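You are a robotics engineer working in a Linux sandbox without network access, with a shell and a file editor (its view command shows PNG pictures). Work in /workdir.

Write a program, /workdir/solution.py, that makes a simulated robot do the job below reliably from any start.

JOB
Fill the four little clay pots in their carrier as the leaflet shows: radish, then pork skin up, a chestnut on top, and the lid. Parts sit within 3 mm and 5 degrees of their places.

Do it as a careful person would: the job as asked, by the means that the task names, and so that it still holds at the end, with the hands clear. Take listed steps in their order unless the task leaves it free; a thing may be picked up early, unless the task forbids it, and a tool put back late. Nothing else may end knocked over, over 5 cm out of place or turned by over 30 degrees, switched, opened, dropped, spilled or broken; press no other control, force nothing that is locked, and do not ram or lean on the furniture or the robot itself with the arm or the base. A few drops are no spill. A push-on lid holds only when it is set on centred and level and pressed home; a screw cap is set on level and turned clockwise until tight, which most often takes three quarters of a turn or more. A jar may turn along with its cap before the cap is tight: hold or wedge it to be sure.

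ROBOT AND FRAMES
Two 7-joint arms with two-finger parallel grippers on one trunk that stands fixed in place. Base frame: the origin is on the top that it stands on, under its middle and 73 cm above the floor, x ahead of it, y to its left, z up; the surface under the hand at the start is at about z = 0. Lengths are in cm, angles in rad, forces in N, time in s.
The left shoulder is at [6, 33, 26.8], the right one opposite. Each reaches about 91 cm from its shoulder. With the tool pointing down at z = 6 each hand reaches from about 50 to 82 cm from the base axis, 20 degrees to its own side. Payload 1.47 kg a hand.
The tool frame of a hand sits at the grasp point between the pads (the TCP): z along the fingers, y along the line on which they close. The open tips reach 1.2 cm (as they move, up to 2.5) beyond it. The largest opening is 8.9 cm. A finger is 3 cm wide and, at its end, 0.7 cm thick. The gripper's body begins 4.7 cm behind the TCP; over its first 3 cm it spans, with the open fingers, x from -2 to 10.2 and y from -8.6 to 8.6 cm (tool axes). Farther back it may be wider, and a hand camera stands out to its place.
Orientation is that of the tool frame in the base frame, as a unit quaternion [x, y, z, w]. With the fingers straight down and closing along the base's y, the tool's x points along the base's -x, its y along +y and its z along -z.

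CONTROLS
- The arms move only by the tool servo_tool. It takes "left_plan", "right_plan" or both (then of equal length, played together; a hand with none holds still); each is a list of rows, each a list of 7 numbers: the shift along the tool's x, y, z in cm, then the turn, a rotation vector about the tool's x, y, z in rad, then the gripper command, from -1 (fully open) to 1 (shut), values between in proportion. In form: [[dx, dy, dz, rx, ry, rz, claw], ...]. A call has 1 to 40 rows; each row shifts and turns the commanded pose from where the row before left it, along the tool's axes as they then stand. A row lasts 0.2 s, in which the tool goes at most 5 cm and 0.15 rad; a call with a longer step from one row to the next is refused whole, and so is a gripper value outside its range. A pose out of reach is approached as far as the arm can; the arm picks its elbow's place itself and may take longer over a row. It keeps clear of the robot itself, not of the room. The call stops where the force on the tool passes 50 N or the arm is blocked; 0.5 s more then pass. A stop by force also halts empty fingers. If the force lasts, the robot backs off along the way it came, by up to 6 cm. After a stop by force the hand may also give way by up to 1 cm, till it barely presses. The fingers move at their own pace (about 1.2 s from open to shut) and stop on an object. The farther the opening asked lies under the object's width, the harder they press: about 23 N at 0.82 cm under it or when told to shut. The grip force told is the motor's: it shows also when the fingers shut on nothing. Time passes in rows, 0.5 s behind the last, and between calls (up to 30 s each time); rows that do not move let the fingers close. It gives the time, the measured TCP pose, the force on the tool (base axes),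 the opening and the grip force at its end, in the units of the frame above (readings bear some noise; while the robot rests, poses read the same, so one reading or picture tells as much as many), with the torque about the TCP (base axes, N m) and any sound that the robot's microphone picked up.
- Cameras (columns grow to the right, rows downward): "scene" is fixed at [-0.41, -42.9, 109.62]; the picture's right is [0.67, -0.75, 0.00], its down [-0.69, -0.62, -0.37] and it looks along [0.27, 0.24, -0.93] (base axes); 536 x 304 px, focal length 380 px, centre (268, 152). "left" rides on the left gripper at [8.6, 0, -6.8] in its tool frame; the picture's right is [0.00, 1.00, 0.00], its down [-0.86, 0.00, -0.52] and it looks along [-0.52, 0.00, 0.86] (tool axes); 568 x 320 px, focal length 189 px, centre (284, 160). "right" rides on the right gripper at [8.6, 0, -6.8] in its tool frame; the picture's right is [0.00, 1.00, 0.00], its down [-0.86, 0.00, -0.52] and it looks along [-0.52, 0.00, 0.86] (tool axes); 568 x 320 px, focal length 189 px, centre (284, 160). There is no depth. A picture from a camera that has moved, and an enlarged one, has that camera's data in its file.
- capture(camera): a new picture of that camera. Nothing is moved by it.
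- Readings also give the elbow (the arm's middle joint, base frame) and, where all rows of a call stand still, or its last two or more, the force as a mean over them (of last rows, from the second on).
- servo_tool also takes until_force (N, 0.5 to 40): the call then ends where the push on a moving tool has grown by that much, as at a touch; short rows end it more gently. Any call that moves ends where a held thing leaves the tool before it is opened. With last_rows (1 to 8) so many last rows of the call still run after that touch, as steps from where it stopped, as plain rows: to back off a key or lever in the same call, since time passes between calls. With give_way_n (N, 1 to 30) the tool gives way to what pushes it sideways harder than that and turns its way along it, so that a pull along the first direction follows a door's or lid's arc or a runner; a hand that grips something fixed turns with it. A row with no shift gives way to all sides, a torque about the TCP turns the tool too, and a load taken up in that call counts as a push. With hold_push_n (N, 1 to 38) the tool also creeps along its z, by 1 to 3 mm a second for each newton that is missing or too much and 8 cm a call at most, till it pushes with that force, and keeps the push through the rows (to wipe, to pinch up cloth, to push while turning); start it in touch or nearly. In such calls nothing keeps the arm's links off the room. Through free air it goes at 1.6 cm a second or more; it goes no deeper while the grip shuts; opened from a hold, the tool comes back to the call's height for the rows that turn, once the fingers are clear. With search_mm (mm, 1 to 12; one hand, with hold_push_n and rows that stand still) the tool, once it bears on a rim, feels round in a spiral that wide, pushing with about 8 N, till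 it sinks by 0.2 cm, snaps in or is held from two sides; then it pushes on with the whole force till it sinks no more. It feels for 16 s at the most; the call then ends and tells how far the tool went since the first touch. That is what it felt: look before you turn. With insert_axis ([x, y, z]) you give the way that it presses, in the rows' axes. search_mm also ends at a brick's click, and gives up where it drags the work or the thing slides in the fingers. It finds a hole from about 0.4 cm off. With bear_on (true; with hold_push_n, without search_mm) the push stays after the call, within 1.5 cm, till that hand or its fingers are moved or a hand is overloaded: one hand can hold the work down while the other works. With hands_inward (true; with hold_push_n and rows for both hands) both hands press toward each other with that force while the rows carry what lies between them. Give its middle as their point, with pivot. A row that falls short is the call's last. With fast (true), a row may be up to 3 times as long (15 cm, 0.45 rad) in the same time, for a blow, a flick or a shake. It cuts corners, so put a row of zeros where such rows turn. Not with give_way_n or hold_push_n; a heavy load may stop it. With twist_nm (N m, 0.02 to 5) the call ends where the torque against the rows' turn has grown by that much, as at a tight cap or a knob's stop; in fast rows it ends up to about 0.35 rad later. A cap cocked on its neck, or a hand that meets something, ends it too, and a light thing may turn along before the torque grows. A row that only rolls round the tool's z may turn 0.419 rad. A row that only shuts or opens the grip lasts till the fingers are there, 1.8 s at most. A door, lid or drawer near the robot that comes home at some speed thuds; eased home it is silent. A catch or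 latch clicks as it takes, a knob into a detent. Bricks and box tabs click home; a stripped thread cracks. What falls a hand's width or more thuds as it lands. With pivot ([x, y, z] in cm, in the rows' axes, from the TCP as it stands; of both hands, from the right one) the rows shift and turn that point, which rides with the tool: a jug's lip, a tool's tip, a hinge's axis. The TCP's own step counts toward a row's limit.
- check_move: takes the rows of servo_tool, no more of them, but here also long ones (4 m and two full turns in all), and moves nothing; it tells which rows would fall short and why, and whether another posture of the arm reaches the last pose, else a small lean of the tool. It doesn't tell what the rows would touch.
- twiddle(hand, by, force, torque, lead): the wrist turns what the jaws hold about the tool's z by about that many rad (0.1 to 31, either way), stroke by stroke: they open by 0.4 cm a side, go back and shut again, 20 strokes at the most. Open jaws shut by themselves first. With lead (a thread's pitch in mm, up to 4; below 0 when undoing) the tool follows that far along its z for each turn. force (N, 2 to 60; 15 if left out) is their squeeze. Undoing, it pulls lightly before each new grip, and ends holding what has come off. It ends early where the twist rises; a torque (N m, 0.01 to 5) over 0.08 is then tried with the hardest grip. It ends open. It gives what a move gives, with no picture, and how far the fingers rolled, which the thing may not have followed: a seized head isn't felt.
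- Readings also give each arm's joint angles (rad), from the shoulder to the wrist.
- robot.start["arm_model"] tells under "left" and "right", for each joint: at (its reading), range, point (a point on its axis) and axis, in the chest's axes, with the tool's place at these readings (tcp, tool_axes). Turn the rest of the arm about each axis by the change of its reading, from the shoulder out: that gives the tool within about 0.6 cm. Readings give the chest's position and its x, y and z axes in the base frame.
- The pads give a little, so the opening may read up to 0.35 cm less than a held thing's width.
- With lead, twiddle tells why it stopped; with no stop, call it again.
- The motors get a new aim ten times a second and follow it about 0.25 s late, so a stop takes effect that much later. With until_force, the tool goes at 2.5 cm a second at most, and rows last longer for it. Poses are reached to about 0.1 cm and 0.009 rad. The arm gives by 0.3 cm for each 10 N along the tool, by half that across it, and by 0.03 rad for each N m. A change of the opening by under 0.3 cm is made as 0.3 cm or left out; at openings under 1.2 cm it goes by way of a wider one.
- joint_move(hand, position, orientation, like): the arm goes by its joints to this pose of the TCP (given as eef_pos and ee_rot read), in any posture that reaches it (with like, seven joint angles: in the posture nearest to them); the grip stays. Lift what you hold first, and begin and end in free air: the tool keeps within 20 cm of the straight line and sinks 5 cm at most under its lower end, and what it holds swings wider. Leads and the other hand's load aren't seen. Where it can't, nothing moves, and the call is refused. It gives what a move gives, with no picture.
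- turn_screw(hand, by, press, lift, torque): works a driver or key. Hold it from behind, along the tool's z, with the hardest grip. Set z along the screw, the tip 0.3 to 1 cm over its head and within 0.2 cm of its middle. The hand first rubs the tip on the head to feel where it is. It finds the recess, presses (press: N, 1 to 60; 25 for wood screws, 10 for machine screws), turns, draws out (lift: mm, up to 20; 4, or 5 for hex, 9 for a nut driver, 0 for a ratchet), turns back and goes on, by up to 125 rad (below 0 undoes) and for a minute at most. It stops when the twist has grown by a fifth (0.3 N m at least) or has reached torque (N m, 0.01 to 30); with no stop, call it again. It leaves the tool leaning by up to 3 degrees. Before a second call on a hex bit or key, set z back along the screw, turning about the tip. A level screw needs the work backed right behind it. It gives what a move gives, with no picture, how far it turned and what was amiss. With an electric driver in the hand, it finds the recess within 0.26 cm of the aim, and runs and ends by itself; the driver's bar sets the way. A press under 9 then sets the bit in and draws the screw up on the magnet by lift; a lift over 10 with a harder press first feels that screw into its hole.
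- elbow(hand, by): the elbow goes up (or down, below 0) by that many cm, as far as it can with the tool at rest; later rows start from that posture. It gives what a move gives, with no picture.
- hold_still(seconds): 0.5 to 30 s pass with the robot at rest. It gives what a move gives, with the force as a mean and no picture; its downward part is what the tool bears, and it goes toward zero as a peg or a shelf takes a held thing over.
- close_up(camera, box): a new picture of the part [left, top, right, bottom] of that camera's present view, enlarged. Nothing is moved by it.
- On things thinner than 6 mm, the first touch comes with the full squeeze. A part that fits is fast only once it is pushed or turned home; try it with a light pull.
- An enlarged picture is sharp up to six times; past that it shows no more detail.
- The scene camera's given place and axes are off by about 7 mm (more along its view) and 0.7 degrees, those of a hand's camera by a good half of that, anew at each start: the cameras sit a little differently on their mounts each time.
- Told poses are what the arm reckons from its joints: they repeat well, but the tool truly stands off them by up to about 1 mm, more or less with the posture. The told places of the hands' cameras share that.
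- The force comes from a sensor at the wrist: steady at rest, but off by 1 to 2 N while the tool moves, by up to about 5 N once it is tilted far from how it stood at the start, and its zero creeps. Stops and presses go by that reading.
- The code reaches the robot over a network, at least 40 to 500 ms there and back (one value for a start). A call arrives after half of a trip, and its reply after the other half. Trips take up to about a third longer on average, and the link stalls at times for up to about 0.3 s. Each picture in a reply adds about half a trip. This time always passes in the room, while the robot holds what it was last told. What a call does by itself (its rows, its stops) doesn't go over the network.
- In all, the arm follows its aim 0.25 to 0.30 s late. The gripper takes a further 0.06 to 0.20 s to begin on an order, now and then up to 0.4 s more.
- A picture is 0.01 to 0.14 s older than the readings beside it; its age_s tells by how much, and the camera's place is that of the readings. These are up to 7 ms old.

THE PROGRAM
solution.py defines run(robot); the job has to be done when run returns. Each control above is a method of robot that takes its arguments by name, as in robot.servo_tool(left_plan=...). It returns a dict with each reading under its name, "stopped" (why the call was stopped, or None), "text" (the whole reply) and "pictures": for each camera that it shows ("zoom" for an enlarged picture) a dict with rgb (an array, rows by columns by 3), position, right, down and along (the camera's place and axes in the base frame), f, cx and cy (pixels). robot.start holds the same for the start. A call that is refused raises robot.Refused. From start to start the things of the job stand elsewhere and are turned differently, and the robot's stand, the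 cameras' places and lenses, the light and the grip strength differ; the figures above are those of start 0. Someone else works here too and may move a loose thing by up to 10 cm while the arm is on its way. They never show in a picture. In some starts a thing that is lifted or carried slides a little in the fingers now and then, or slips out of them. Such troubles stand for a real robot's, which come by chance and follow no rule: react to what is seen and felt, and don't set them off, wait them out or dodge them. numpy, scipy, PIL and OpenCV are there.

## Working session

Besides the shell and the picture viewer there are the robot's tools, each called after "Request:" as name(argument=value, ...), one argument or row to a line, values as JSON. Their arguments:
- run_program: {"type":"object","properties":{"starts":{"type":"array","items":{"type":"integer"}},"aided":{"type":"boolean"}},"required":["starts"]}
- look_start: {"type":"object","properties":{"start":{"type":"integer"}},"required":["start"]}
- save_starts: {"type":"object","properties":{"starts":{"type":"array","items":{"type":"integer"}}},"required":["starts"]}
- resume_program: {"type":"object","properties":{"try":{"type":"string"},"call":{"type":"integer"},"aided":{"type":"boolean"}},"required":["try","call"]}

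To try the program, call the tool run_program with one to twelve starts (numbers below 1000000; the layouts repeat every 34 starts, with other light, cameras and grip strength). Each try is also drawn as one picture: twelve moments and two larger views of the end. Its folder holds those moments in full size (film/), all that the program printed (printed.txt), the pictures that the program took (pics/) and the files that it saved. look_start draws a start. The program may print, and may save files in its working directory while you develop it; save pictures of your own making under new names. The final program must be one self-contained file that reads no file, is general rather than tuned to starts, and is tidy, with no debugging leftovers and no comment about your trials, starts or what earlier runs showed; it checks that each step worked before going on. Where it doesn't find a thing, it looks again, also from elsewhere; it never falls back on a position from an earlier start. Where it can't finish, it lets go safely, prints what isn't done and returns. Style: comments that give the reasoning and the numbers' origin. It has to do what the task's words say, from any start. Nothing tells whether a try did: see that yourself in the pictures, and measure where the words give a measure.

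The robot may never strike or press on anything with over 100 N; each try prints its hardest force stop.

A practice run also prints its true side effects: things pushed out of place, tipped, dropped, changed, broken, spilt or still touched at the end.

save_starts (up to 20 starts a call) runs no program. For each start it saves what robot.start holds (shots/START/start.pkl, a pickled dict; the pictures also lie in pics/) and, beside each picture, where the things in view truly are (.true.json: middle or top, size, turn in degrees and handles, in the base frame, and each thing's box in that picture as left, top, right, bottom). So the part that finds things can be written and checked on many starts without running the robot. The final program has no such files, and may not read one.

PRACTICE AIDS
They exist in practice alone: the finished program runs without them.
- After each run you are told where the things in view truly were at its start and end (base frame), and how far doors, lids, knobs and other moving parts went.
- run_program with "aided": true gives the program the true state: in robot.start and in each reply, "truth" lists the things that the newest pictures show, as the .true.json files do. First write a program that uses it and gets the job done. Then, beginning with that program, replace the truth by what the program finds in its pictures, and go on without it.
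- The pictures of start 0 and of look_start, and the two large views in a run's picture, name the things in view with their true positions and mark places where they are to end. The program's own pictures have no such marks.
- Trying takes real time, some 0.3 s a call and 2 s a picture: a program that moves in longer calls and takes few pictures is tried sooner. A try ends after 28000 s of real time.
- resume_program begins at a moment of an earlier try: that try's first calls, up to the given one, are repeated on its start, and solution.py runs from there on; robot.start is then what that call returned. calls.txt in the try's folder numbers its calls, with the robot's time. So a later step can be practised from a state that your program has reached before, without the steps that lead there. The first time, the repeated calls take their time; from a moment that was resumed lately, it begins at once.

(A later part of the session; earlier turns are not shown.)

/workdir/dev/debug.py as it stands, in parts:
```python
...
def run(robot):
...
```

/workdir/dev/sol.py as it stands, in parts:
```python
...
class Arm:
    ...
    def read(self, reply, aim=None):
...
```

```bash
cd /workdir && cat dev/src/d_job.py
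```

```text
# ---------------------------------------------------------------- the job

# Ways to look at a thing: (pitch of the hand, angle of the line of sight from the fingers' axis).
# The fingers hide what lies beyond 0.6, and the picture ends at -0.16.
FROM_ABOVE = [(-0.3, 0.33), (0, 0.25), (0.3, 0.25)]
ASLANT = [(0, 0.54), (0.3, 0.45), (-0.3, 0.58)]
HEADINGS = np.arange(24) * PI / 12


class Job:
    def __init__(self, robot):
        self.robot = robot
        self.arms = {side: Arm(robot, side) for side in ("left", "right")}
        self.arm = self.arms["left"]
        self.carrier = None
        self.leaflet = None                     # middle of its foot
        self.loose = []                         # all parts that are not in place
        self.stacks = [[] for _ in RECESSES]    # what is in place, from the pot up
        self.measured = set()                   # (side, recess) whose pot that hand has measured
        self.mirages = []                       # places where a close look found nothing

    # ---- what is where

    def things(self):
        placed = [thing for stack in self.stacks for thing in stack]
        return [self.carrier] * bool(self.carrier) + placed + self.loose

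    def terrain(self, without=()):
        # Till the leaflet has been found, the hands only go back, away from it.
        leaflet = (90, 0) if self.leaflet is None else self.leaflet
        return Terrain([t for t in self.things() if t not in without], leaflet,
                       [arm.shoulder for arm in self.arms.values()] + [(0, 0)])

    def masks(self, views, thing, without=()):
        others = [t for t in self.things() if t not in without]
        if self.arm.load and self.arm.load not in without:
            others.append(Thing(self.arm.load.kind, self.arm.T @ self.arm.load.T))
        return [view.free_of(others, thing) for view in views]

    def surface(self, places, views):
        """Height of what a thing would lie on at these places: top, tray or carrier."""
        around = np.zeros(len(places))
        for view in views:
            pixels = view.project(places[:, None] * (1, 1, 0) + ring(2.7, 0.5, 8))
            around = np.maximum(around, sample(view.colours["tray"], pixels).mean(1))
        local = apply(inverse(self.carrier.T), places)[:, :2]
        sunk = norm(local[:, None] - RECESSES[:, :2]).min(1) < 2.0
        return np.where(abs(local).max(1) < 10.6, 2.0 - sunk, 0.48 * (around > 0.2))

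    def target(self, kind, recess):
        """Where a part belongs: over the recess, or over the pot as it really stands."""
        T = self.carrier.T @ pose(RECESSES[recess])
        if kind is not POT:
            T[:2, 3] = self.stacks[recess][0].T[:2, 3]
        T[2, 3] = kind.seat
        return T

    # ---- looking

    def camera_poses(self, point, ways, distance, heading=None):
        """Hand poses that see the point from this far, the handiest first."""
        arm, terrain, found = self.arm, self.terrain(), []
        cloud = arm.cloud()
        now = arm.present_twist()
        for (rank, (pitch, angle)), h in itertools.product(
                enumerate(ways), np.r_[heading_of(arm.aim), HEADINGS] if heading is None else heading):
            R = pointing(h, pitch)
            spot = arm.eye[:3, 3] + distance * np.array([-np.sin(angle), 0, np.cos(angle)])
            T = pose(point - R @ spot, R)
            sight = R @ (arm.eye[:3, 3] - spot) / distance
            for back in (0, 3, 6, 10):
                far = pose(back * sight) @ T
                if arm.reaches(far) and not arm.cramp(far) and terrain.overlap(far, cloud, 1.4, RIM) < -1.5:
                    line = point + np.arange(5, distance)[:, None] * sight
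                    hidden = (terrain.under(line, 0.2) > line[:, 2]).any()
                    found.append((abs(arm.twist(far) - now) + 2 * rank + back / 3 + 3 * hidden, far))
                    break
        return [T for _, T in sorted(found, key=lambda entry: entry[0])]

    def look(self, thing, *ways_in_turn, spare=1.0):
        """Enlarged pictures of a thing, one for each list of ways."""
        views, radius = [], thing.kind.radius
        if self.arm.opening < 8.9 and not self.arm.load:
            self.arm.jaws(8.9)
        for ways in ways_in_turn:
            poses = self.camera_poses(thing.middle, ways, 13 + radius)
            if self.arm.travel(poses, self.terrain()) is not None:
                views.append(self.arm.snap(thing.middle, norm(thing.kind.points - thing.kind.middle).max() + spare))
        if not views:
            raise Setback(f"found no way to look at the {thing.kind.name}")
        return views

    def wide_view(self, point, height=40):
        poses = self.camera_poses(np.r_[point[:2], 0], [(-0.3, 0.4), (0, 0.4)], height)
        return [] if self.arm.travel(poses, self.terrain()) is None else [self.arm.snap()]

    def find_carrier(self, views):
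        """Finds the carrier, where it was or anywhere else; what stands in it moves along."""
        probes, old = carrier_probes([bool(stack) for stack in self.stacks]), self.carrier
        # Of its four equal turns, the one meant has the ears running left to right.
        yaw = -PI / 2 if old is None else yaw_of(old.T)
        steps = np.arange(-1, 1.1, 0.25)
        if old is not None:
            x, y = old.T[:2, 3]
            check = fit(old, views, self.masks(views, old), ON_A_SURFACE, (0.6, 0.4, 0.3))
            if check.score > 0.5 and apart(check.T, old.T) < 0.3 \
                    and abs(wrap(yaw_of(check.T) - yaw)) < 0.025:
                return True
            xs, ys = np.arange(x - 15, x + 15, 0.7), np.arange(y - 15, y + 15, 0.7)
        else:
            xs, ys = np.arange(14, 46, 0.7), np.arange(-40, 30, 0.7)
        (x, y, yaw), _ = best_placing(views, probes, grid(xs, ys, yaw + np.arange(-6, 7) * 0.12))
        (x, y, yaw), value = best_placing(views, probes, grid(x + steps, y + steps, yaw + steps / 10))
        print("carrier", np.round([x, y, np.degrees(yaw), value], 2))
        if value < 0.6:
            return False
        self.move_carrier(pose((x, y, 0), about_z(yaw)))
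        check = fit(self.carrier, views, self.masks(views, self.carrier), ON_A_SURFACE, (0.6, 0.4, 0.3))
        self.move_carrier(check.T)
        self.measured.clear()
        return True

    def move_carrier(self, T):
        T = pose(T[:3, 3] * (1, 1, 0), about_z(yaw_of(T)))
        for thing in itertools.chain(*self.stacks):
            thing.T = T @ inverse(self.carrier.T) @ thing.T
        self.carrier = Thing(CARRIER, T)

    def find_leaflet(self, views):
        x, y = self.carrier.T[:2, 3]
        near = grid(np.arange(x + 8, x + 40, 0.4), np.arange(y - 25, y + 25, 0.5), (0,))
        (x, y, _), value = best_placing(views, leaflet_probes(), near)
        print("leaflet", np.round([x, y, value], 2))
        if value > 0.9:
            self.leaflet = (x, y)
        return value > 0.9

    def leaflet_body(self):
        x, y = self.leaflet
        return np.vstack([grid((x + LEAFLET_RUN * z - 0.3,), (y - LEAFLET_HALF, y + LEAFLET_HALF), (z,))
                          for z in (0, LEAFLET_TOP)])

    def detect(self, views):
        """Brings the list of loose parts up to date, as far as these pictures show them."""
        x, y = self.leaflet
        places = grid(np.arange(-8, x + WALL, 0.5), np.arange(y - 65, y + 60, 0.5), (0,))
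        places = places[(places[:, 0] < x - 1) | (abs(places[:, 1] - y) > LEAFLET_HALF + 1)]
        placed = list(itertools.chain(*self.stacks))
        masks = []
        for view in views:
            masks.append(view.free.copy())
            held = [Thing(self.arm.load.kind, self.arm.T @ self.arm.load.T)] if self.arm.load else []
            for body in [self.leaflet_body()] + [apply(t.T, t.kind.points) for t in placed + held]:
                view.paint(masks[-1], body, 0.2)
        found = []
        for kind in STEPS:
            if all(len(stack) > STEPS.index(kind) for stack in self.stacks):
                continue
            hint = np.zeros(len(places), bool)
            for view, free in zip(views, masks):
                pixels = view.project(places + kind.middle + (0, 0, 0.5))
                hint |= view.sees(pixels, free) & (sample(view.colours[kind.colour], pixels) > 0.6)
            spots = places[hint]
            if len(spots) == 0:
                continue
            spots[:, 2] = self.surface(spots, views)
            R = about_z(yaw_of(self.carrier.T))
            values, _ = match_views(kind, R, spots, views, masks)
            while values.max() > 0.4:
                k = values.argmax()
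                found.append(Thing(kind, pose(spots[k], R), values[k]))
                values[norm(spots - spots[k]) < 1.5 * kind.radius] = 0
        kept = []
        for old in self.loose:
            twins = [t for t in found if t.kind is old.kind and apart(t.T, old.T) < 1.0]
            shown = match_views(old.kind, old.T[:3, :3], old.T[None, :3, 3], views,
                                [np.minimum(a, b) for a, b in zip(masks, self.masks(views, old))])[1][0]
            if twins or shown < 0.7:
                kept.append(old)
        # Big parts explain their pixels first: a bit of a lid looks much like pork.
        self.loose = []
        for thing in sorted(kept + found, key=lambda t: -t.score - 0.1 * t.kind.radius - 0.2 * (t in kept)):
            if any(apart(thing.T, t.T) < 0.75 * (thing.kind.radius + t.kind.radius)
                   for t in self.loose + [stack[0] for stack in self.stacks if stack]):
                continue
            if thing not in kept:
                value, _ = match_views(thing.kind, thing.T[:3, :3], thing.T[None, :3, 3], views, masks)
                if value[0] < 0.4:
                    continue
            self.loose.append(thing)
            for view, free in zip(views, masks):
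                view.paint(free, apply(thing.T, thing.kind.points), 0.3)

    def overview(self, points):
        views = [view for point in points for view in self.wide_view(np.asarray(point))]
        if views:
            self.detect(views)
        return views

    # ---- getting ready

    def park(self):
        """The arm swings out to its own side, clear of the other arm's work."""
        arm = self.arm
        bearing = 1.25 * np.sign(arm.shoulder[1])
        place = arm.shoulder * (1, 1, 0) + about_z(bearing) @ (27, 0, 30)
        twist = np.clip(arm.present_twist(), 1, 2 * PI - 1)
        if arm.travel([pose(place, pointing(bearing + twist))], self.terrain()) is None:
            raise Setback(f"could not park the {arm.side} arm")

    def take_arm(self, side):
        if self.arm.side != side:
            self.park()
            self.arm = self.arms[side]

    def calibrate(self):
        """Six looks at the empty carrier, from three sides and two heights, off its middle."""
        arm, views = self.arm, []
        centre = self.carrier.T[:3, 3] + (0, 0, 2)
        stations = [(1.3, 27, 0.5, 8), (3.1, 27, 0.35, -8), (4.9, 27, 0.5, 7),
                    (4.9, 19, 0.4, -5), (3.1, 19, 0.45, 5), (1.3, 19, 0.4, -5)]
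        for twist, distance, angle, aside in stations[::1 if arm.present_twist() < PI else -1]:
            heading = arm.bearing(centre) + twist
            point = centre + about_z(heading) @ (0, aside, 0)
            poses = self.camera_poses(point, [(0, angle)], distance + 3, heading + np.array([0, 0.5, -0.5]))
            if arm.travel(poses, self.terrain()) is not None:
                views.append(arm.snap(centre, 10))
        if len(views) < 4:
            raise Setback("could not get round the carrier")
        mount, T, share = fit_mount(views, self.carrier)
        print("mount", arm.side, np.round(mount, 4), np.round(T[:2, 3], 2), np.degrees(yaw_of(T)), share)
        if share < 0.7:
            raise Setback("the pictures of the carrier do not agree")
        arm.mount = mount
        self.move_carrier(T)

    def get_ready(self):
        for side in ("right", "left"):
            self.arm = arm = self.arms[side]
            back = arm.aim.copy()
            back[:3, 3] = min(back[0, 3], 38), back[1, 3], 33
            arm.straight(back)
            if side == "right":
                self.park()
        views = []
        for y in (-5, -15, 10):
            poses = self.camera_poses(np.array([30.0, y, 0]), [(-0.2, 0.4)], 42, [0.1, 0.5])
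            if self.arm.travel(poses, self.terrain()) is not None:
                self.arm.wood = None
                views.append(self.arm.snap())
                if self.find_carrier(views) and self.find_leaflet(views):
                    break
        centre = self.carrier.T[:2, 3]
        self.calibrate()
        self.overview([centre + (-8, 25), centre + (10, 18)])
        self.take_arm("right")
        self.arm.wood = None
        self.overview([centre + (0, -10)])
        self.calibrate()
        self.overview([centre + (12, -22), centre + (-6, -35)])

    # ---- one part

    def examine(self, guess):
        """The exact pose of a loose part, from close by."""
        views = self.look(guess, FROM_ABOVE, ASLANT)
        thing = locate(guess, views, self.masks(views, guess))
        print("examine", show(guess), show(thing))
        self.loose.remove(guess)
        if thing.score < 0.45:
            self.mirages.append(guess)
            raise Setback(f"the {guess.kind.name} is not where it seemed to be")
        self.loose.append(thing)
        return thing

    def room(self, T, width, terrain):
        """The widest margin that the hand keeps all round at this pose; 0 if it does not fit."""
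        cloud = hand_skin(width)
        return max([0] + [m for m in (0.2, 0.6, 1.4) if terrain.overlap(T, cloud, m) < 0])

    def set_downs(self, held, target, terrain, twist):
        """(cost, hand pose) for each way to put a thing, held like this, on its target."""
        arm, kind = self.arm, held.kind
        ahead = heading_of(inverse(held.T)) + yaw_of(target)
        if kind.period:
            turns = np.arange(0, 2 * PI - 0.1, kind.period)
        else:
            turns = np.r_[HEADINGS, arm.bearing(target[:3, 3]) + twist] - ahead
        found = []
        for angle in turns:
            T = target @ pose(R=about_z(angle)) @ inverse(held.T)
            room = arm.reaches(T) and self.room(T, kind.release, terrain)
            if room:
                found.append((0.5 * abs(arm.twist(T) - twist) + 0.3 / room + 0.9 * arm.cramp(T), T))
        return sorted(found, key=lambda entry: entry[0])

    def grasps(self, thing, target, ignored):
        """Hand poses for taking a thing such that it can be put on its target, the best first."""
        arm, kind = self.arm, thing.kind
        terrain, at_target = self.terrain([thing]), self.terrain([thing] + ignored)
        headings = yaw_of(thing.T) + kind.grips if len(kind.grips) else HEADINGS
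        found = []
        for pitch in (0, 0.3, -0.3, 0.55, -0.55) if kind in (POT, LID) else (0,):
            for heading in headings:
                R = pointing(heading, pitch)
                T = pose(apply(thing.T, (0, 0, kind.touch)) - kind.depth * R[:, 2], R)
                room = arm.reaches(T) and self.room(T, kind.opening, terrain)
                ways = room and self.set_downs(Thing(kind, inverse(T) @ thing.T), target,
                                               at_target, arm.twist(T))
                if ways:
                    skew = abs(wrap(heading - yaw_of(thing.T), PI)) if kind is POT else 0
                    cost = 0.3 * abs(arm.twist(T) - arm.present_twist()) + 0.3 / room + skew \
                        + 6 * abs(pitch) + 0.9 * arm.cramp(T)
                    found.append((cost + ways[0][0], T))
            if len(found) >= 4 and min(cost for cost, _ in found) < 2.5:
                break
        return [T for _, T in sorted(found, key=lambda entry: entry[0])]

    def pick(self, thing, grasps):
        arm, kind = self.arm, thing.kind
        arm.opening = kind.opening
        rise = kind.height - kind.touch + kind.depth + 3.3
        hovers = [raised(T, rise) for T in grasps]
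        hover = arm.travel(hovers, self.terrain(), rise)
        if hover is None:
            raise Setback(f"found no way to take the {kind.name}")
        grasp = next(T for T, above in zip(grasps, hovers) if above is hover)
        if abs(arm.width - kind.opening) > 0.3:
            arm.jaws(kind.opening)
        if arm.feel(grasp, 0.5, 4):
            arm.straight(hover)
            raise Setback(f"the fingers met something on their way to the {kind.name}")
        arm.jaws(kind.squeeze)
        print("gripped", kind.name, arm.width, arm.grip, "at", np.round(arm.T[:3, 3], 2))
        if not arm.holds(kind) or abs(arm.width - kind.width) > 0.35:
            arm.jaws(kind.opening)
            arm.straight(hover)
            raise Setback(f"the fingers did not get hold of the {kind.name}")
        self.loose.remove(thing)
        held = inverse(arm.T) @ thing.T
        held[1, 3] -= apply(held, (0, 0, kind.touch))[1] * (kind is not CHESTNUT)    # the jaws centre it
        arm.load = Thing(kind, held)

    def check_load(self, view):
        """Measures how the load sits in the fingers: it may have slid along the pads or swung."""
        arm, load = self.arm, self.arm.load
        guess = Thing(load.kind, arm.T @ load.T)
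        freedom = (0.5, 0.03, 0.5, 0.01, 0.15, 0.05 if load.kind in (POT, CHESTNUT) else 0.01)
        seen = fit(guess, [view], [view.free], freedom, (0.3, 0.2, 0.12, 0.1), arm.T[:3, :3])
        T = inverse(arm.T) @ seen.T
        print("held", load.kind.name, "shift", np.round(Thing(load.kind, T).middle - load.middle, 2),
              "turn", np.round(np.degrees(turn_vector(T[:3, :3] @ load.T[:3, :3].T)), 1), "score %.2f" % seen.score)
        if seen.score > 0.4:
            arm.load = Thing(load.kind, T)

    def levelled(self, load):
        """Food settles flat by itself, and the fingers must go into the pot upright."""
        if load.kind in (POT, LID):
            return load
        R = DOWN @ about_z(yaw_of(DOWN @ load.T[:3, :3]))
        return Thing(load.kind, pose(load.middle - R @ load.kind.middle, R))

    def put(self, recess):
        arm, kind = self.arm, self.arm.load.kind
        stack, target = self.stacks[recess], self.target(kind, recess)
        terrain = self.terrain()
        top = max([2.0] + [t.T[2, 3] + t.kind.height for t in stack])

        def ways():
            found = self.set_downs(self.levelled(arm.load), target, self.terrain(stack), arm.present_twist())
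            return [T for _, T in found]

        rise = top + 0.65 - kind.seat
        if arm.travel([raised(T, rise) for T in ways()], terrain, rise * (kind is not RADISH)) is None:
            raise Setback(f"found no way to bring the {kind.name} to its place")
        view = arm.snap(apply(arm.T, arm.load.middle), 6 if kind in (POT, LID) else 4.5)
        self.check_load(view)
        goal = ways()[0]
        if kind is RADISH:
            arm.feel(raised(goal, 6.65 - (goal[2, 3] - 2.39)), 0.3, 3)
        elif kind in (PORK, CHESTNUT):
            arm.feel(raised(goal, rise), 0.3, 3)
            print("touch", arm.feel(raised(goal, 0.12), 0.25, 3), np.round(arm.T[:3, 3] - goal[:3, 3], 2))
        else:
            arm.feel(raised(goal, rise - 0.3), 0.3, 3)
            print("touch", arm.feel(raised(goal, -0.5), 0.12, 3), np.round(arm.T[:3, 3] - goal[:3, 3], 2))
        arm.load = None
        arm.jaws(kind.release)
        arm.straight(raised(arm.aim, max(top, kind.seat + kind.height) + 4 - arm.aim[2, 3]))
        return Thing(kind, goal @ inverse(goal) @ target)

    def measure_pot(self, recess, views=None):
        stack = self.stacks[recess]
        views = views or self.look(stack[0], FROM_ABOVE)
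        pot = fit(stack[0], views, self.masks(views, stack[0]), (1, 1, 0.1, 0.004, 0.004, 0.1))
        print("pot", show(stack[0]), show(pot))
        if pot.score < 0.4:
            raise Setback("a pot is not where it was")
        stack[0].T = pot.T
        self.measured.add((self.arm.side, recess))

    def verify(self, guess, recess):
        kind, stack = guess.kind, self.stacks[recess]
        self.loose.append(guess)
        if kind in (POT, LID):
            views = self.look(guess, ASLANT, FROM_ABOVE)
        else:
            views = self.look(Thing(POT, raised(stack[0].T, 2)), FROM_ABOVE, spare=0)
            self.measure_pot(recess, views)
        masks = self.masks(views, guess)
        thing = locate(guess, views, masks, 1.4)
        if kind in (POT, LID):
            thing = fit(thing, views, masks, ANY_WAY, (0.3, 0.2, 0.12, 0.1))
        target = self.target(kind, recess)
        off = inverse(target) @ thing.T
        print("placed", show(thing), "off", np.round(off[:3, 3], 2), "yaw %.1f" % np.degrees(wrap(yaw_of(off), kind.period or 1e-9)))
        self.loose.remove(guess)
        stack.append(thing)
        if kind is POT:
            self.measured.add((self.arm.side, recess))

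    def next_kind(self):
        level = min(len(stack) for stack in self.stacks)
        return STEPS[level] if level < len(STEPS) else None

    def choose(self, kind):
        centre = self.carrier.T
        found = [t for t in self.loose if t.kind is kind
                 and not any(m.kind is kind and apart(m.T, t.T) < 1 for m in self.mirages)]
        found = sorted(found, key=lambda t: -t.score + 0.01 * norm(t.T[:2, 3] - self.arm.shoulder[:2]))
        found = found[:sum(len(stack) == STEPS.index(kind) for stack in self.stacks)]
        return min(found, key=lambda t: apart(t.T, centre), default=None)

    def place_next(self):
        kind = self.next_kind()
        self.take_arm("left" if kind in (POT, RADISH) else "right")
        guess = self.choose(kind)
        centre = self.carrier.T[:2, 3]
        views = self.wide_view(centre if guess is None else (centre + guess.T[:2, 3]) / 2, 34)
        self.find_carrier(views)
        self.detect(views)
        guess = self.choose(kind)
        if guess is None:
            raise Setback(f"no {kind.name} is in sight")
        # The farthest recess first, so that nothing is carried over finished work.
        recess = max((i for i, stack in enumerate(self.stacks) if len(stack) == STEPS.index(kind)),
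                     key=lambda i: apart(self.target(kind, i), guess.T))
        if kind is not POT and (self.arm.side, recess) not in self.measured:
            self.measure_pot(recess)
        thing = self.examine(guess)
        self.pick(thing, self.grasps(thing, self.target(kind, recess), self.stacks[recess]))
        self.verify(self.put(recess), recess)


def run(robot):
    job = Job(robot)
    job.get_ready()
    setbacks = 0
    while job.next_kind() and setbacks < 4:
        try:
            print("==", job.next_kind().name, robot.n, robot.time)
            job.place_next()
        except Setback as setback:
            print("SETBACK", robot.n, setback)
            setbacks += 1
    job.park()
    print("done", [len(s) for s in job.stacks], "setbacks", setbacks, "time", robot.time)
```

```bash
cd /workdir && cat dev/debug.py dev/build.sh dev/rep.py dev/ed.py dev/shape.py; ls runs; cat dev/layouts.txt | head -60
```

```text
# ================= dev only
import pickle as _pk, time as _time
_LOG = []; _REAL = {}; _TRUTH = {}
_snap = Arm.snap
class _Spy:
    def __init__(s, r): s._r = r; s.start = r.start; s.Refused = r.Refused; s.n = 0; s.last = None; s.time = 0
    def __getattr__(s, name):
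        f = getattr(s._r, name)
        def call(**kw):
            s.n += 1; t0 = _time.time(); r = f(**kw); _REAL[name] = _REAL.get(name, 0) + _time.time() - t0; s.last = r; s.time = r.get('time_s', s.time)
            if name == 'check_move' and 'every row is in reach' not in r['text']: print('   CHECK', s.n, r['text'][:260].replace('\n', ' '))
            if name == 'servo_tool' and ('ound' in r['text']): print('   SOUND', s.n, [l for l in r['text'].split('\n') if 'ound' in l])
            return r
        return call
def _snap2(self, point=None, radius=None):
    v = _snap(self, point, radius); r = self.robot.last
    pic = list(r['pictures'].values())[0]
    v.n = self.robot.n; print('   pic', v.n, 'elbow', np.round(self.elbow)) if self.elbow[2] < 42 else 0; v.truth = r.get('truth')
    _LOG.append(dict(n=v.n, side=self.side, pic={k: pic[k] for k in pic if k != 'rgb'}, T=self.T, width=self.width, mount=self.mount, wood=self.wood,
                     point=point, truth=v.truth, things=[(t.kind.name, t.T.copy(), t.score) for t in _JOB[0].things()],
                     load=self.load and (self.load.kind.name, self.load.T), leaflet=_JOB[0].leaflet, stacks=[len(s) for s in _JOB[0].stacks]))
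    return v
Arm.snap = _snap2
_JOB = []
_init = Job.__init__
def _init2(self, robot):
    _init(self, robot); _JOB[:] = [self]
Job.__init__ = _init2
def show(t): return '%s(%.2f,%.2f,%.2f|%.0f t%.0f s%.2f)' % (t.kind.name, *t.T[:3, 3], np.degrees(yaw_of(t.T)), np.degrees(tilt_of(t.T)), t.score)
_run = run
def run(robot):
    t0 = _time.time()
    import sys, io
    out = sys.stdout; buf = open('log.txt', 'w'); sys.stdout = buf
    try: _run(_Spy(robot))
    except Exception:
        import traceback; traceback.print_exc(file=buf)
    finally:
        buf.write('real %s cpu %.0f\n' % ({k: round(v) for k, v in _REAL.items()}, _time.process_time()))
        sys.stdout = out; buf.close(); _pk.dump(_LOG, open('log.pkl', 'wb'))
        L = open('log.txt').read().strip().split('\n')
        print(L[-2][:150], '| real %.0f s' % (_time.time() - t0))
#!/bin/bash
# usage: build.sh [final|dev] [extra]
cd /workdir/dev
cat src/*.py > sol.py
if [ "$1" = final ]; then cp sol.py ../solution.py; else cat sol.py $2 debug.py > ../solution.py; fi
python3 -c "import ast;ast.parse(open('../solution.py').read())"
import sys,pickle,glob,numpy as np,cv2
sys.path.insert(0,'/workdir/dev')
from sol import *
def load(run):
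    run=glob.glob('/workdir/runs/%03d_*'%int(run))[0]
    L=pickle.load(open(run+'/log.pkl','rb'))
    F=sorted([f for f in glob.glob(run+'/pics/*.png') if '/000_' not in f],key=lambda f:int(f.split('/')[-1].split('_')[0]))
    if len(F)!=len(L): print('pictures',len(F),'logged',len(L))
    for l,f in zip(L,F): l['file']=f
    return L
K={k.name:k for k in STEPS+[CARRIER]}
def view(l,mount=None):
    pic=dict(l['pic'],rgb=cv2.imread(l['file'])[...,::-1].copy())
    v=View(pic,l['mount'] if mount is None else mount,l['wood'],[apply(l['T'],b) for b in hand_bodies(l['width'])[:6]]); v.rgb=pic['rgb']; return v
def things(l): return [Thing(K[n],T,s) for n,T,s in l['things']]
def draw(v,ts,im=None,col=(0,255,0),mask=True,free=None):
    if im is None:
        im=v.rgb[...,::-1].copy()
        if mask: im[cv2.morphologyEx(v.free,cv2.MORPH_GRADIENT,np.ones((2,2)))>0]=(255,128,0)
    for t in ts:
        if v.local(t.middle)[2]<1: continue
        p,n,i=outline(t.kind,t.T,v,v.free if free is None else free)
        if len(p)==0: continue
        for u in v.project(apply(t.T,p)): cv2.circle(im,(int(round(u[0])),int(round(u[1]))),int(v.focal>200),col,-1)
    return im
def tile(ims,cols,sc=1):
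    ims=[cv2.resize(i,None,fx=sc,fy=sc,interpolation=cv2.INTER_AREA) for i in ims]
    while len(ims)%cols: ims.append(ims[0]*0)
    cv2.imwrite('/workdir/dev/img/t.png',np.vstack([np.hstack(ims[i:i+cols]) for i in range(0,len(ims),cols)]))
def show(t): return '%s(%.2f,%.2f,%.2f|%.0f t%.0f s%.2f)' % (t.kind.name, *t.T[:3, 3], np.degrees(yaw_of(t.T)), np.degrees(tilt_of(t.T)), t.score)
if __name__=='__main__':
    # rep.py run cols scale n1 n2 ... : pictures with the model as it stood at the next picture
    L=load(sys.argv[1]); ims=[]
    for n in sys.argv[4:]:
        i=min(range(len(L)),key=lambda i:abs(L[i]['n']-int(n))); l=L[i]; v=view(l); nx=L[min(i+2,len(L)-1)]
        ts=things(nx)
        if l['load']: ts.append(Thing(K[l['load'][0]],l['T']@l['load'][1]))
        im=draw(v,ts); cv2.putText(im,str(l['n']),(3,16),0,0.6,(0,255,255),2); ims.append(im)
    tile(ims,int(sys.argv[2]),float(sys.argv[3]))
def sub(f,a,b,n=1):
    f='/workdir/dev/src/'+f; s=open(f).read(); assert a in s,(f,a); open(f,'w').write(s.replace(a,b) if n==0 else s.replace(a,b,n))
def between(f,a,b,new):
    f='/workdir/dev/src/'+f; s=open(f).read(); i=s.index(a); j=s.index(b,i) if b else len(s); open(f,'w').write(s[:i]+new+s[j:])
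import sys; sys.path.insert(0,'dev')
from rep import *
import sol
def groups(runs,name):
    G=[]
    for r in runs:
        L=load(r)
        for i,l in enumerate(L):
            if l['point'] is None or l['load'] or i+1>=len(L) or L[i+1]['point'] is None or norm(L[i+1]['point']-l['point'])>.01 or L[i+1]['load']: continue
            ts=things(l); t=min(ts,key=lambda t:norm(t.middle-l['point']))
            if t.kind.name!=name or norm(t.middle-l['point'])>.01: continue
            vs=[view(l),view(L[i+1])]; G.append((t,vs,[v.free_of(ts,t) for v in vs],(r,l['n'])))
    return G
def refine(G,kind,make,p0,rounds=4,zsig=0.05):
    p=np.array(p0,float); T=[locate(t,vs,ms) for t,vs,ms,_ in G]
    for it in range(rounds):
        kind.solids,kind.marks=make(p); kind.__post_init__(); obs=[]
        for g,(t,vs,ms,_) in enumerate(G):
            T[g]=fit(T[g],vs,ms,(1,1,.3,.004,.004,.3),(.2,.12,.1))
            if T[g].score<.4: continue
            for v,m in zip(vs,ms):
                P,n,part=outline(kind,T[g].T,v,m); px=v.project(apply(T[g].T,P)); sc=v.scale(T[g].middle)
                o,ok=find_edges(v,kind.colour,px,n,sc*(.3 if it<2 else .12)); obs.append((g,v,n[ok],(px+o[:,None]*n)[ok],part[ok],sc))
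        def res(x):
            s,m=make(x[:len(p)]); B=list(s)+list(m); d=x[len(p):].reshape(-1,3); out=[]
            for g,v,n,tg,part,sc in obs:
                for j,b in enumerate(B):
                    k=part==j; px=v.project(apply(T[g].T,b)+d[g]); out.append(((px@n[k].T).max(0)-(n[k]*tg[k]).sum(1))/sc)
            z=np.array([T[g].T[2,3]-G[g][0].T[2,3] for g in range(len(G))])
            return np.concatenate(out+[(x[:len(p)]-p0)*.15,(d[:,2]+z)*0.1/zsig,d[:,:2].ravel()*.01])
        r=least_squares(res,np.r_[p,np.zeros(3*len(G))],loss='soft_l1',f_scale=.02,max_nfev=12); p=r.x[:len(p)]
        print(np.round(p,2).tolist(),'med',np.median(abs(r.fun)).round(4),'scores',np.round([t.score for t in T],2),'z',np.round([t.T[2,3] for t in T],2))
    return T
if __name__=='__main__':
    name=sys.argv[1]; G=groups(sys.argv[2:],name); print(len(G))
    if name=='pot':
        G=[g for g in G if g[0].T[2,3]<.3]
        for g in G: g[0].T[2,3]=0
        def make(p):
            ear=np.vstack([grid((3.7,p[7]-.2),(-p[8],p[8]),(p[9]+.2,p[10]-.2)),grid((3.7,p[7]),(.2-p[8],p[8]-.2),(p[9]+.2,p[10]-.2)),grid((3.7,p[7]-.2),(.2-p[8],p[8]-.2),(p[9],p[10]))])
            return [lathe((p[0],0),(p[1],.8),(p[2],2.2),(p[3],p[4]),(p[5],6.2)),ear,ear*(-1,1,1)],[ring(p[6],6.15)]
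        T=refine(G,POT,make,[3.0,3.5,3.8,3.95,6.0,3.85,3.55,4.7,.9,4.5,5.3])
    if name=='lid':
        for g in G: g[0].T[2,3]=6.6*(g[0].T[2,3]>5)
        make=lambda p:([lathe((3.4,0),(p[0],.62),(p[1],p[2]),(3.0,p[3]),(1.0,2.0)),lathe((.6,p[4]),(p[5],p[6]),(p[5],p[7]),(p[8],3.7))],[])
        T=refine(G,LID,make,[4,4.02,.9,1.45,2.5,.95,2.9,3.45,.7])
    if name=='pork':
        for g in G: g[0].T[2,3]=.48
        make=lambda p:([np.vstack([square(p[0],p[1],0),square(p[2],p[3],p[4]),square(p[5],p[6],p[7]),square(p[8],p[9],p[10])])],[])
        T=refine(G,PORK,make,[1.5,.4,1.68,.5,.3,1.68,.5,2.25,1.45,.4,2.6])
    if name=='radish':
        for g in G: g[0].T[2,3]=.48
        make=lambda p:([lathe((p[0],0),(p[1],.15),(p[2],1.35),(p[3],1.5))],[])
        T=refine(G,RADISH,make,[1.95,2.1,2.1,1.95])
    print(*[show(t) for t in T[:8]])
    tile([draw(v,[t]) for t,g in list(zip(T,G))[:3] for v in g[1]],2,.8)
002_start1
004_start0
005_start0
006_start0
007_start0
008_start0
009_start0
010_start0
011_start0
012_start0
013_start15
014_start1
015_start0
016_start1
017_start1
018_start1
019_start1
019_start2
0 L [38.75, -5.57, 30.79] R [6.85, -73.05, 27.07] cam [ -0. -43. 110.] 379.7 188.6 188.6 (320, 568, 3)
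     bamboo carrier (30.2,-19.1,1|-93) {(21.2, 21.2, 2.0)}
     braised pork squ (49,-22.6,1.8|-86) (49,-29.2,1.8|-96) (49,-35.8,1.8|-88) {(3.4, 3.4, 2.6)}
     glazed chestnut (26.3,-60.3,1.4|-95) (32.2,-60.9,1.4|-45) (38.2,-61.3,1.4|5) {(2.9, 2.8, 1.9)}
     little clay lid (27.1,-36.8,1.9|-88) (16.8,-37.2,1.9|-93) (39.1,-36.1,1.9|-89) {(8.0, 8.0, 3.7)}
     little clay pot (18.1,0.3,3.1|-44) (13.6,15.4,3.1|54) (37.3,0.1,3.1|10) {(9.4, 7.9, 6.2)}
     radish round (48,13.3,1.3|-90) (48,6.1,1.3|-90) (48,-1.1,1.3|-90) {(4.2, 4.2, 1.5)}
1 L [50.46, 2.04, 34.1] R [45.6, -45.01, 24.15] cam [ -30. -150.   98.] 417.6 188.6 188.6 (320, 568, 3)
     bamboo carrier (28.2,-9.5,1|-93) {(21.2, 21.2, 2.0)}
     braised pork squ (47.2,-11.1,1.8|-85) (47.3,-17.7,1.8|-95) (47.4,-24.3,1.8|-87) {(3.4, 3.4, 2.6)}
     glazed chestnut (23.9,-53.5,1.4|-91) (29.8,-53.7,1.4|-41) (35.8,-53.7,1.4|9) {(2.9, 2.8, 1.9)}
     little clay lid (20.6,-27.7,1.9|-87) (25.2,-40,1.9|-11) (36.9,-27,1.9|-87) {(8.0, 8.0, 3.7)}
     little clay pot (24.6,23.6,3.1|-164) (37.2,9.3,3.1|-1) (37.3,20,3.1|11) {(9.4, 7.9, 6.2)}
     radish round (48,23.3,1.3|-90) (48,16.1,1.3|-90) (48,8.9,1.3|-90) {(4.2, 4.2, 1.5)}
2 L [45.53, -8.32, 29.77] R [36.05, -49.45, 35.02] cam [ -42. -118.   85.] 417.6 188.6 188.6 (320, 568, 3)
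     bamboo carrier (30.8,-21,1|-95) {(21.2, 21.2, 2.0)}
     braised pork squ (49.3,-19.6,1.8|-86) (49.3,-26.2,1.8|-96) (49.3,-32.8,1.8|-88) {(3.4, 3.4, 2.6)}
     glazed chestnut (25.9,-59.6,1.4|-90) (31.9,-59.7,1.4|-40) (37.8,-59.6,1.4|10) {(2.9, 2.8, 1.9)}
     little clay lid (21.5,-41.3,1.9|-95) (34.8,-69.2,1.9|-16) (36.5,-38.4,1.9|-89) {(8.0, 8.0, 3.7)}
     little clay pot (18.8,-1.4,3.1|20) (12.5,16.5,3.1|138) (33.6,-2.3,3.1|-6) {(9.4, 7.9, 6.2)}
     radish round (48,13.3,1.3|-90) (48,6.1,1.3|-90) (48,-1.1,1.3|-90) {(4.2, 4.2, 1.5)}
3 L [39.05, -3.09, 30.36] R [32.19, -49.65, 30.99] cam [-12.  23.  92.] 333.0 188.6 188.6 (320, 568, 3)
     bamboo carrier (28.7,-21,1|-86) {(21.2, 21.2, 2.0)}
     braised pork squ (48.3,-20.7,1.8|-89) (47.9,-27.3,1.8|-99) (47.5,-33.9,1.8|-91) {(3.4, 3.4, 2.6)}
     glazed chestnut (23.4,-62.6,1.4|-91) (29.3,-62.8,1.4|-41) (35.3,-62.8,1.4|9) {(2.9, 2.8, 1.9)}
     little clay lid (31.3,-50.5,1.9|106) (33.3,-38.5,1.9|-80) {(8.0, 8.0, 3.7)}
     little clay pot (23.3,-1,3.1|14) (15.7,14.3,3.1|75) (36.2,-1.9,3.1|-6) (35,12.1,3.1|6) {(9.4, 7.9, 6.2)}
     radish round (48,13.3,1.3|-90) (48,6.1,1.3|-90) (48,-1.1,1.3|-90) {(4.2, 4.2, 1.5)}
4 L [46.28, -0.28, 34.54] R [43.46, -47.03, 25.08] cam [ -17. -110.   88.] 417.6 188.6 188.6 (320, 568, 3)
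     bamboo carrier (31.1,-9.8,1|-89) {(21.2, 21.2, 2.0)}
     braised pork squ (48.6,-10.4,1.8|-90) (48.2,-16.9,1.8|-100) (47.7,-23.5,1.8|-92) {(3.4, 3.4, 2.6)}
     glazed chestnut (28.6,-54.5,1.4|-89) (34.6,-54.5,1.4|-39) (40.5,-54.3,1.4|11) {(2.9, 2.8, 1.9)}
     little clay lid (17.9,-32.8,1.9|-84) (29.1,-42,1.9|-94) (34.9,-26.7,1.9|-83) {(8.0, 8.0, 3.7)}
     little clay pot (21.9,8,3.1|-12) (35,13.7,3.1|-6) (34.8,27.6,3.1|145) {(9.4, 7.9, 6.2)}
     radish round (48,23.3,1.3|-90) (48,16.1,1.3|-90) (48,8.9,1.3|-90) {(4.2, 4.2, 1.5)}
5 L [45.92, -5.76, 25.25] R [6.85, -73.02, 32.09] cam [-10.  -2.  78.] 195.0 188.6 188.6 (320, 568, 3)
     bamboo carrier (23.8,-14.5,1|-84) {(21.2, 21.2, 2.0)}
     braised pork squ (43.8,-16.1,1.8|-87) (43.6,-22.7,1.8|-97) (43.4,-29.3,1.8|-89) {(3.4, 3.4, 2.6)}
     glazed chestnut (20.4,-57.5,1.4|-98) (26.3,-58.4,1.4|-48) (32.2,-59.1,1.4|2) {(2.9, 2.8, 1.9)}
     little clay lid (20.1,-33.9,1.9|-76) (19.5,-47.4,1.9|-94) (33.8,-32.5,1.9|-95) {(8.0, 8.0, 3.7)}
     little clay pot (16.2,6.3,3.1|-14) (4.2,17.7,3.1|-92) (31.1,3.6,3.1|1) {(9.4, 7.9, 6.2)}
     radish round (43,18.3,1.3|-90) (43,11.1,1.3|-90) (43,3.9,1.3|-90) {(4.2, 4.2, 1.5)}
6 L [38.75, -5.15, 31.62] R [36.62, -52.57, 33.23] cam [ -9. -89.  73.] 331.4 188.6 188.6 (320, 568, 3)
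     bamboo carrier (32.3,-20,1|-90) {(21.2, 21.2, 2.0)}
     braised pork squ (49.3,-19.6,1.8|-86) (49.3,-26.2,1.8|-96) (49.3,-32.8,1.8|-88) {(3.4, 3.4, 2.6)}
     glazed chestnut (33,-60.5,1.4|-107) (38.7,-62.2,1.4|-57) (44.4,-63.9,1.4|-7) {(2.9, 2.8, 1.9)}
     little clay lid (20.6,-36.9,1.9|-103) (8.7,-48.8,1.9|-25) (32.1,-37.5,1.9|-75) {(8.0, 8.0, 3.7)}
     little clay pot (22.7,-0.1,3.1|-33) (22.6,15.5,3.1|137) (36.1,-0.1,3.1|-8) {(9.4, 7.9, 6.2)}
     radish round (48,13.3,1.3|-90) (48,6.1,1.3|-90) (48,-1.1,1.3|-90) {(4.2, 4.2, 1.5)}
7 L [43.65, 30.78, 28.9] R [43.99, -14.4, 27.51] cam [ 8. 86. 66.] 349.5 188.6 188.6 (320, 568, 3)
     bamboo carrier (27.6,11.2,1|-93) {(21.2, 21.2, 2.0)}
     braised pork squ (47.9,7.9,1.8|-84) (48.2,1.3,1.8|-94) (48.4,-5.3,1.8|-86) {(3.4, 3.4, 2.6)}
     glazed chestnut (25.3,-34.5,1.4|-85) (31.2,-34.1,1.4|-35) (37.1,-33.5,1.4|15) {(2.9, 2.8, 1.9)}
     little clay lid (24.2,-7.6,1.9|-102) (37.6,-21.3,1.9|-81) (37.4,-8,1.9|-77) {(8.0, 8.0, 3.7)}
     little clay pot (21.7,29.1,3.1|-9) (24.3,41.3,3.1|16) (37.7,31.7,3.1|5) {(9.4, 7.9, 6.2)}
     radish round (48,43.3,1.3|-90) (48,36.1,1.3|-90) (48,28.9,1.3|-90) {(4.2, 4.2, 1.5)}
8 L [46.28, -1.77, 26.2] R [36.83, -48.77, 30.83] cam [ -41. -148.  114.] 417.6 188.6 188.6 (320, 568, 3)
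     bamboo carrier (31.8,-18.7,1|-89) {(21.2, 21.2, 2.0)}
     braised pork squ (49.3,-19.6,1.8|-86) (49.3,-26.2,1.8|-96) (49.3,-32.8,1.8|-88) {(3.4, 3.4, 2.6)}
     glazed chestnut (23.9,-65.4,1.4|-78) (29.7,-64.3,1.4|-28) (35.5,-63,1.4|22) {(2.9, 2.8, 1.9)}
```

```bash
cd /workdir && cat runs/019_start2/log.txt | cut -c1-220 | tail -90; ls runs/019_start2; ls start0/pics
```

```text
held pot shift [ 0.22 -0.01 -0.11] turn [-0.2  0.9 -0.6] score 0.75
touch True [-0.02  0.01  0.27]
   pic 114 elbow [10.  7. 41.]
placed pot(35.42,-26.54,1.10|85 t0 s0.85) off [-0.12 -0.1   0.1 ] yaw -0.3
== pot 117 152.7
examine pot(31.00,10.94,0.00|-95 t0 s0.80) pot(31.19,10.80,0.08|77 t0 s0.83)
gripped pot 7.88 28.2 at [31.16 10.8   5.67]
held pot shift [ 0.17  0.02 -0.08] turn [ 0.1  0.8 -0.2] score 0.71
touch True [ 0.02 -0.03  0.32]
   pic 144 elbow [12.  8. 41.]
placed pot(36.46,-16.47,1.10|-95 t0 s0.89) off [0.16 0.05 0.1 ] yaw -0.3
== pot 144 185.2
   pic 153 elbow [18. 58. 38.]
examine pot(12.50,16.44,0.00|-95 t0 s0.82) pot(12.52,16.47,0.12|-42 t0 s0.85)
gripped pot 7.88 27.9 at [12.47 16.49  5.72]
held pot shift [ 0.   -0.   -0.03] turn [-0.   0.4  0.4] score 0.84
touch True [0.02 0.08 0.17]
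placed pot(26.09,-15.25,1.10|-95 t0 s0.88) off [-0.15  0.02  0.1 ] yaw 0.1
== radish 171 220.5
examine radish(48.00,-0.56,0.48|-95 t0 s0.90) radish(48.02,-1.08,0.58|-96 t0 s0.97)
gripped radish 4.2 6.1 at [48.01 -1.15  3.77]
held radish shift [-0.01 -0.01 -0.03] turn [ 0.   0.6 -0. ] score 0.80
pot pot(25.23,-25.52,1.05|91 t0 s0.87) pot(25.27,-25.51,1.12|91 t0 s0.85)
placed radish(25.28,-25.42,1.53|-94 t0 s0.59) off [-0.08  0.   -0.07] yaw 0.0
== radish 194 249.2
examine radish(48.00,-8.56,0.48|-95 t0 s0.80) radish(48.03,-8.30,0.58|-99 t0 s0.92)
gripped radish 4.2 5.2 at [48.04 -8.32  3.73]
held radish shift [-0.02 -0.01 -0.02] turn [ 0.   0.8 -0. ] score 0.84
pot pot(26.09,-15.25,1.10|-95 t0 s0.88) pot(26.10,-15.27,1.12|-95 t0 s0.85)
placed radish(26.04,-15.04,1.50|-99 t0 s0.49) off [-0.22 -0.08 -0.1 ] yaw -0.0
== radish 217 275.5
examine radish(48.00,6.44,0.48|-95 t0 s0.86) radish(48.05,6.11,0.55|-96 t0 s0.96)
gripped radish 4.2 7.4 at [48.03  6.14  3.77]
held radish shift [-0.06 -0.01 -0.05] turn [ 0.   0.2 -0. ] score 0.79
pot pot(35.42,-26.54,1.10|85 t0 s0.85) pot(35.47,-26.52,1.15|85 t0 s0.92)
placed radish(35.44,-26.42,1.49|-93 t0 s0.51) off [-0.1  -0.04 -0.11] yaw 0.0
== radish 240 303.4
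examine radish(48.00,13.44,0.48|-95 t0 s0.91) radish(48.02,13.31,0.58|-93 t0 s0.93)
gripped radish 4.16 6.1 at [47.94 13.26  3.76]
held radish shift [-0.03 -0.01  0.01] turn [ 0.   0.2 -0. ] score 0.81
pot pot(36.46,-16.47,1.10|-95 t0 s0.89) pot(36.45,-16.39,1.14|-95 t0 s0.85)
placed radish(36.46,-16.26,1.49|-96 t0 s0.50) off [-0.13  0.   -0.11] yaw 0.0
== pork 264 332.0
pot pot(25.27,-25.51,1.12|91 t0 s0.87) pot(25.17,-25.57,1.15|91 t0 s0.89)
examine pork(49.50,-20.06,0.48|-95 t0 s0.89) pork(49.27,-19.63,0.56|-85 t0 s0.77)
gripped pork 3.32 5.7 at [ 49.26 -19.65   4.02]
held pork shift [-0.12  0.    0.15] turn [-0.   0.7 -0. ] score 0.55
touch False [-0.04  0.01  0.14]
pot pot(25.17,-25.57,1.15|91 t0 s0.87) pot(25.06,-25.58,1.08|91 t0 s0.93)
placed pork(25.22,-25.58,3.09|-43 t0 s0.51) off [-0.02  0.16 -0.01] yaw -38.2
== pork 295 379.4
pot pot(26.10,-15.27,1.12|-95 t0 s0.88) pot(26.03,-15.30,1.10|-95 t0 s0.89)
examine pork(49.50,-26.56,0.48|-95 t0 s0.91) pork(49.28,-26.23,0.55|-95 t0 s0.77)
gripped pork 3.32 3.8 at [ 49.29 -26.19   4.  ]
held pork shift [-0.24 -0.    0.23] turn [-0.   1.5  0. ] score 0.56
touch False [-0.04  0.01  0.12]
pot pot(26.03,-15.30,1.10|-95 t0 s0.88) pot(25.97,-15.32,1.10|-95 t0 s0.94)
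placed pork(25.32,-15.52,3.13|-31 t0 s0.51) off [ 0.26 -0.63  0.03] yaw -25.5
== pork 323 416.4
pot pot(36.45,-16.39,1.14|-95 t0 s0.89) pot(36.39,-16.43,1.14|-95 t0 s0.88)
examine pork(49.50,-32.56,0.48|-95 t0 s0.88) pork(49.27,-32.84,0.52|-87 t0 s0.78)
gripped pork 3.32 4.1 at [ 49.25 -32.86   3.98]
held pork shift [-0.19 -0.    0.16] turn [-0.   1.2  0. ] score 0.55
touch False [-0.01 -0.04  0.08]
pot pot(36.39,-16.43,1.14|-95 t0 s0.89) pot(36.33,-16.45,1.10|-95 t0 s0.92)
placed pork(36.40,-16.24,3.06|-17 t0 s0.53) off [-0.21  0.05 -0.04] yaw -11.8
== pork 350 449.7
pot pot(35.47,-26.52,1.15|85 t0 s0.85) pot(35.36,-26.55,1.13|85 t0 s0.86)
examine pork(49.00,-39.56,0.48|-95 t0 s0.86) pork(49.24,-39.44,0.59|-92 t0 s0.77)
gripped pork 3.32 3.3 at [ 49.25 -39.41   4.06]
held pork shift [-0.13 -0.    0.11] turn [-0.   0.9  0. ] score 0.53
touch False [0.09 0.01 0.15]
pot pot(35.36,-26.55,1.13|85 t0 s0.85) pot(35.32,-26.57,1.09|85 t0 s0.91)
placed pork(35.13,-26.79,3.10|-33 t0 s0.52) off [ 0.24 -0.16  0.  ] yaw -28.5
== chestnut 377 483.9
examine chestnut(26.00,-59.56,0.48|-95 t0 s0.88) chestnut(25.93,-59.72,0.46|-91 t0 s0.85)
SETBACK 391 the fingers met something on their way to the chestnut
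== chestnut 391 506.6
examine chestnut(25.93,-59.72,0.46|-91 t0 s0.85) chestnut(25.94,-59.72,0.52|-91 t0 s0.91)
gripped chestnut 2.6 0.7 at [ 25.94 -59.74   3.38]
SETBACK 409 the fingers did not get hold of the chestnut
== chestnut 409 527.4
examine chestnut(25.94,-59.72,0.52|-91 t0 s0.91) chestnut(26.02,-60.01,0.52|-89 t0 s0.90)
SETBACK 423 the fingers met something on their way to the chestnut
== chestnut 423 543.9
examine chestnut(31.50,-60.06,0.48|-95 t0 s0.80) chestnut(31.93,-59.91,0.47|-39 t0 s0.91)
gripped chestnut 2.6 1.6 at [ 31.95 -59.78   3.26]
SETBACK 439 the fingers did not get hold of the chestnut
done [3, 3, 3, 3] setbacks 4 time 566.7
real {'servo_tool': 526, 'check_move': 45, 'capture': 20, 'close_up': 64, 'elbow': 13} cpu 23
calls.txt
film
film.png
log.pkl
log.txt
pics
printed.txt
solution.py
000_left.json
000_left.png
000_right.json
000_right.png
000_scene.json
000_scene.png
```

View /workdir/start0/pics/000_scene.png

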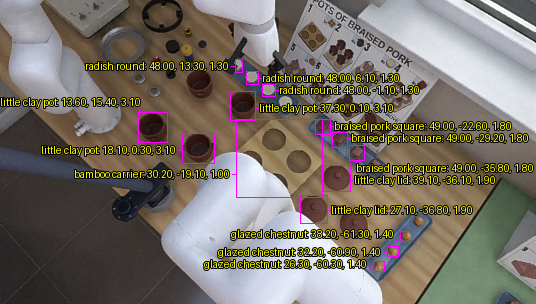

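```bash
cd /workdir && sed -n 385,395p runs/019_start2/calls.txt | cut -c1-400; sed -n 403,410p runs/019_start2/calls.txt | cut -c1-400; sed -n 418,424p runs/019_start2/calls.txt | cut -c1-400; ls runs/019_start2/pics | tail -30; grep -n -i chest runs/019_start1/log.txt
```

```text
385 491.8 s servo_tool
386 491.9 s close_up
387 492.2 s check_move
388 497.0 s servo_tool
389 501.8 s servo_tool
390 505.2 s servo_tool
391 506.6 s servo_tool
392 507.9 s elbow
393 508.0 s check_move
394 510.6 s servo_tool
395 510.7 s capture
403 518.8 s close_up
404 519.1 s check_move
405 520.3 s servo_tool
406 523.5 s servo_tool
407 524.6 s servo_tool
408 525.8 s servo_tool
409 527.4 s servo_tool
410 527.6 s check_move
418 537.0 s servo_tool
419 537.1 s close_up
420 537.4 s check_move
421 538.6 s servo_tool
422 542.3 s servo_tool
423 543.9 s servo_tool
424 544.0 s check_move
405_zoom.json
405_zoom.png
412_zoom.json
412_zoom.png
421_zoom.json
421_zoom.png
424_right.json
424_right.png
427_zoom.json
427_zoom.png
430_zoom.json
430_zoom.png
440_right.json
440_right.png
445_zoom.json
445_zoom.png
448_zoom.json
448_zoom.png
457_right.json
457_right.png
462_zoom.json
462_zoom.png
465_zoom.json
465_zoom.png
472_right.json
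472_right.png
476_zoom.json
476_zoom.png
479_zoom.json
479_zoom.png
91:== chestnut 394 532.3
92:examine chestnut(24.00,-53.43,0.48|-93 t0 s0.85) chestnut(23.81,-53.53,0.49|-93 t0 s0.91)
93:SETBACK 409 the fingers met something on their way to the chestnut
94:== chestnut 409 559.6
95:examine chestnut(23.81,-53.53,0.49|-93 t0 s0.91) chestnut(23.84,-53.55,0.51|-91 t0 s0.92)
96:SETBACK 424 the fingers met something on their way to the chestnut
```

```bash
cd /workdir && python3 - <<'E'
import re
s=open('dev/rep.py').read()
s=s.replace("""    run=glob.glob('/workdir/runs/%03d_*'%int(run))[0]
""","""    run=str(run).split('.'); run=glob.glob('/workdir/runs/%03d_start%s'%(int(run[0]),run[1] if len(run)>1 else '*'))[0]
""")
open('dev/rep.py','w').write(s)
E
python3 dev/rep.py 19.2 3 0.9 385 388 403 406 417 420
```

```text
(no output)
```

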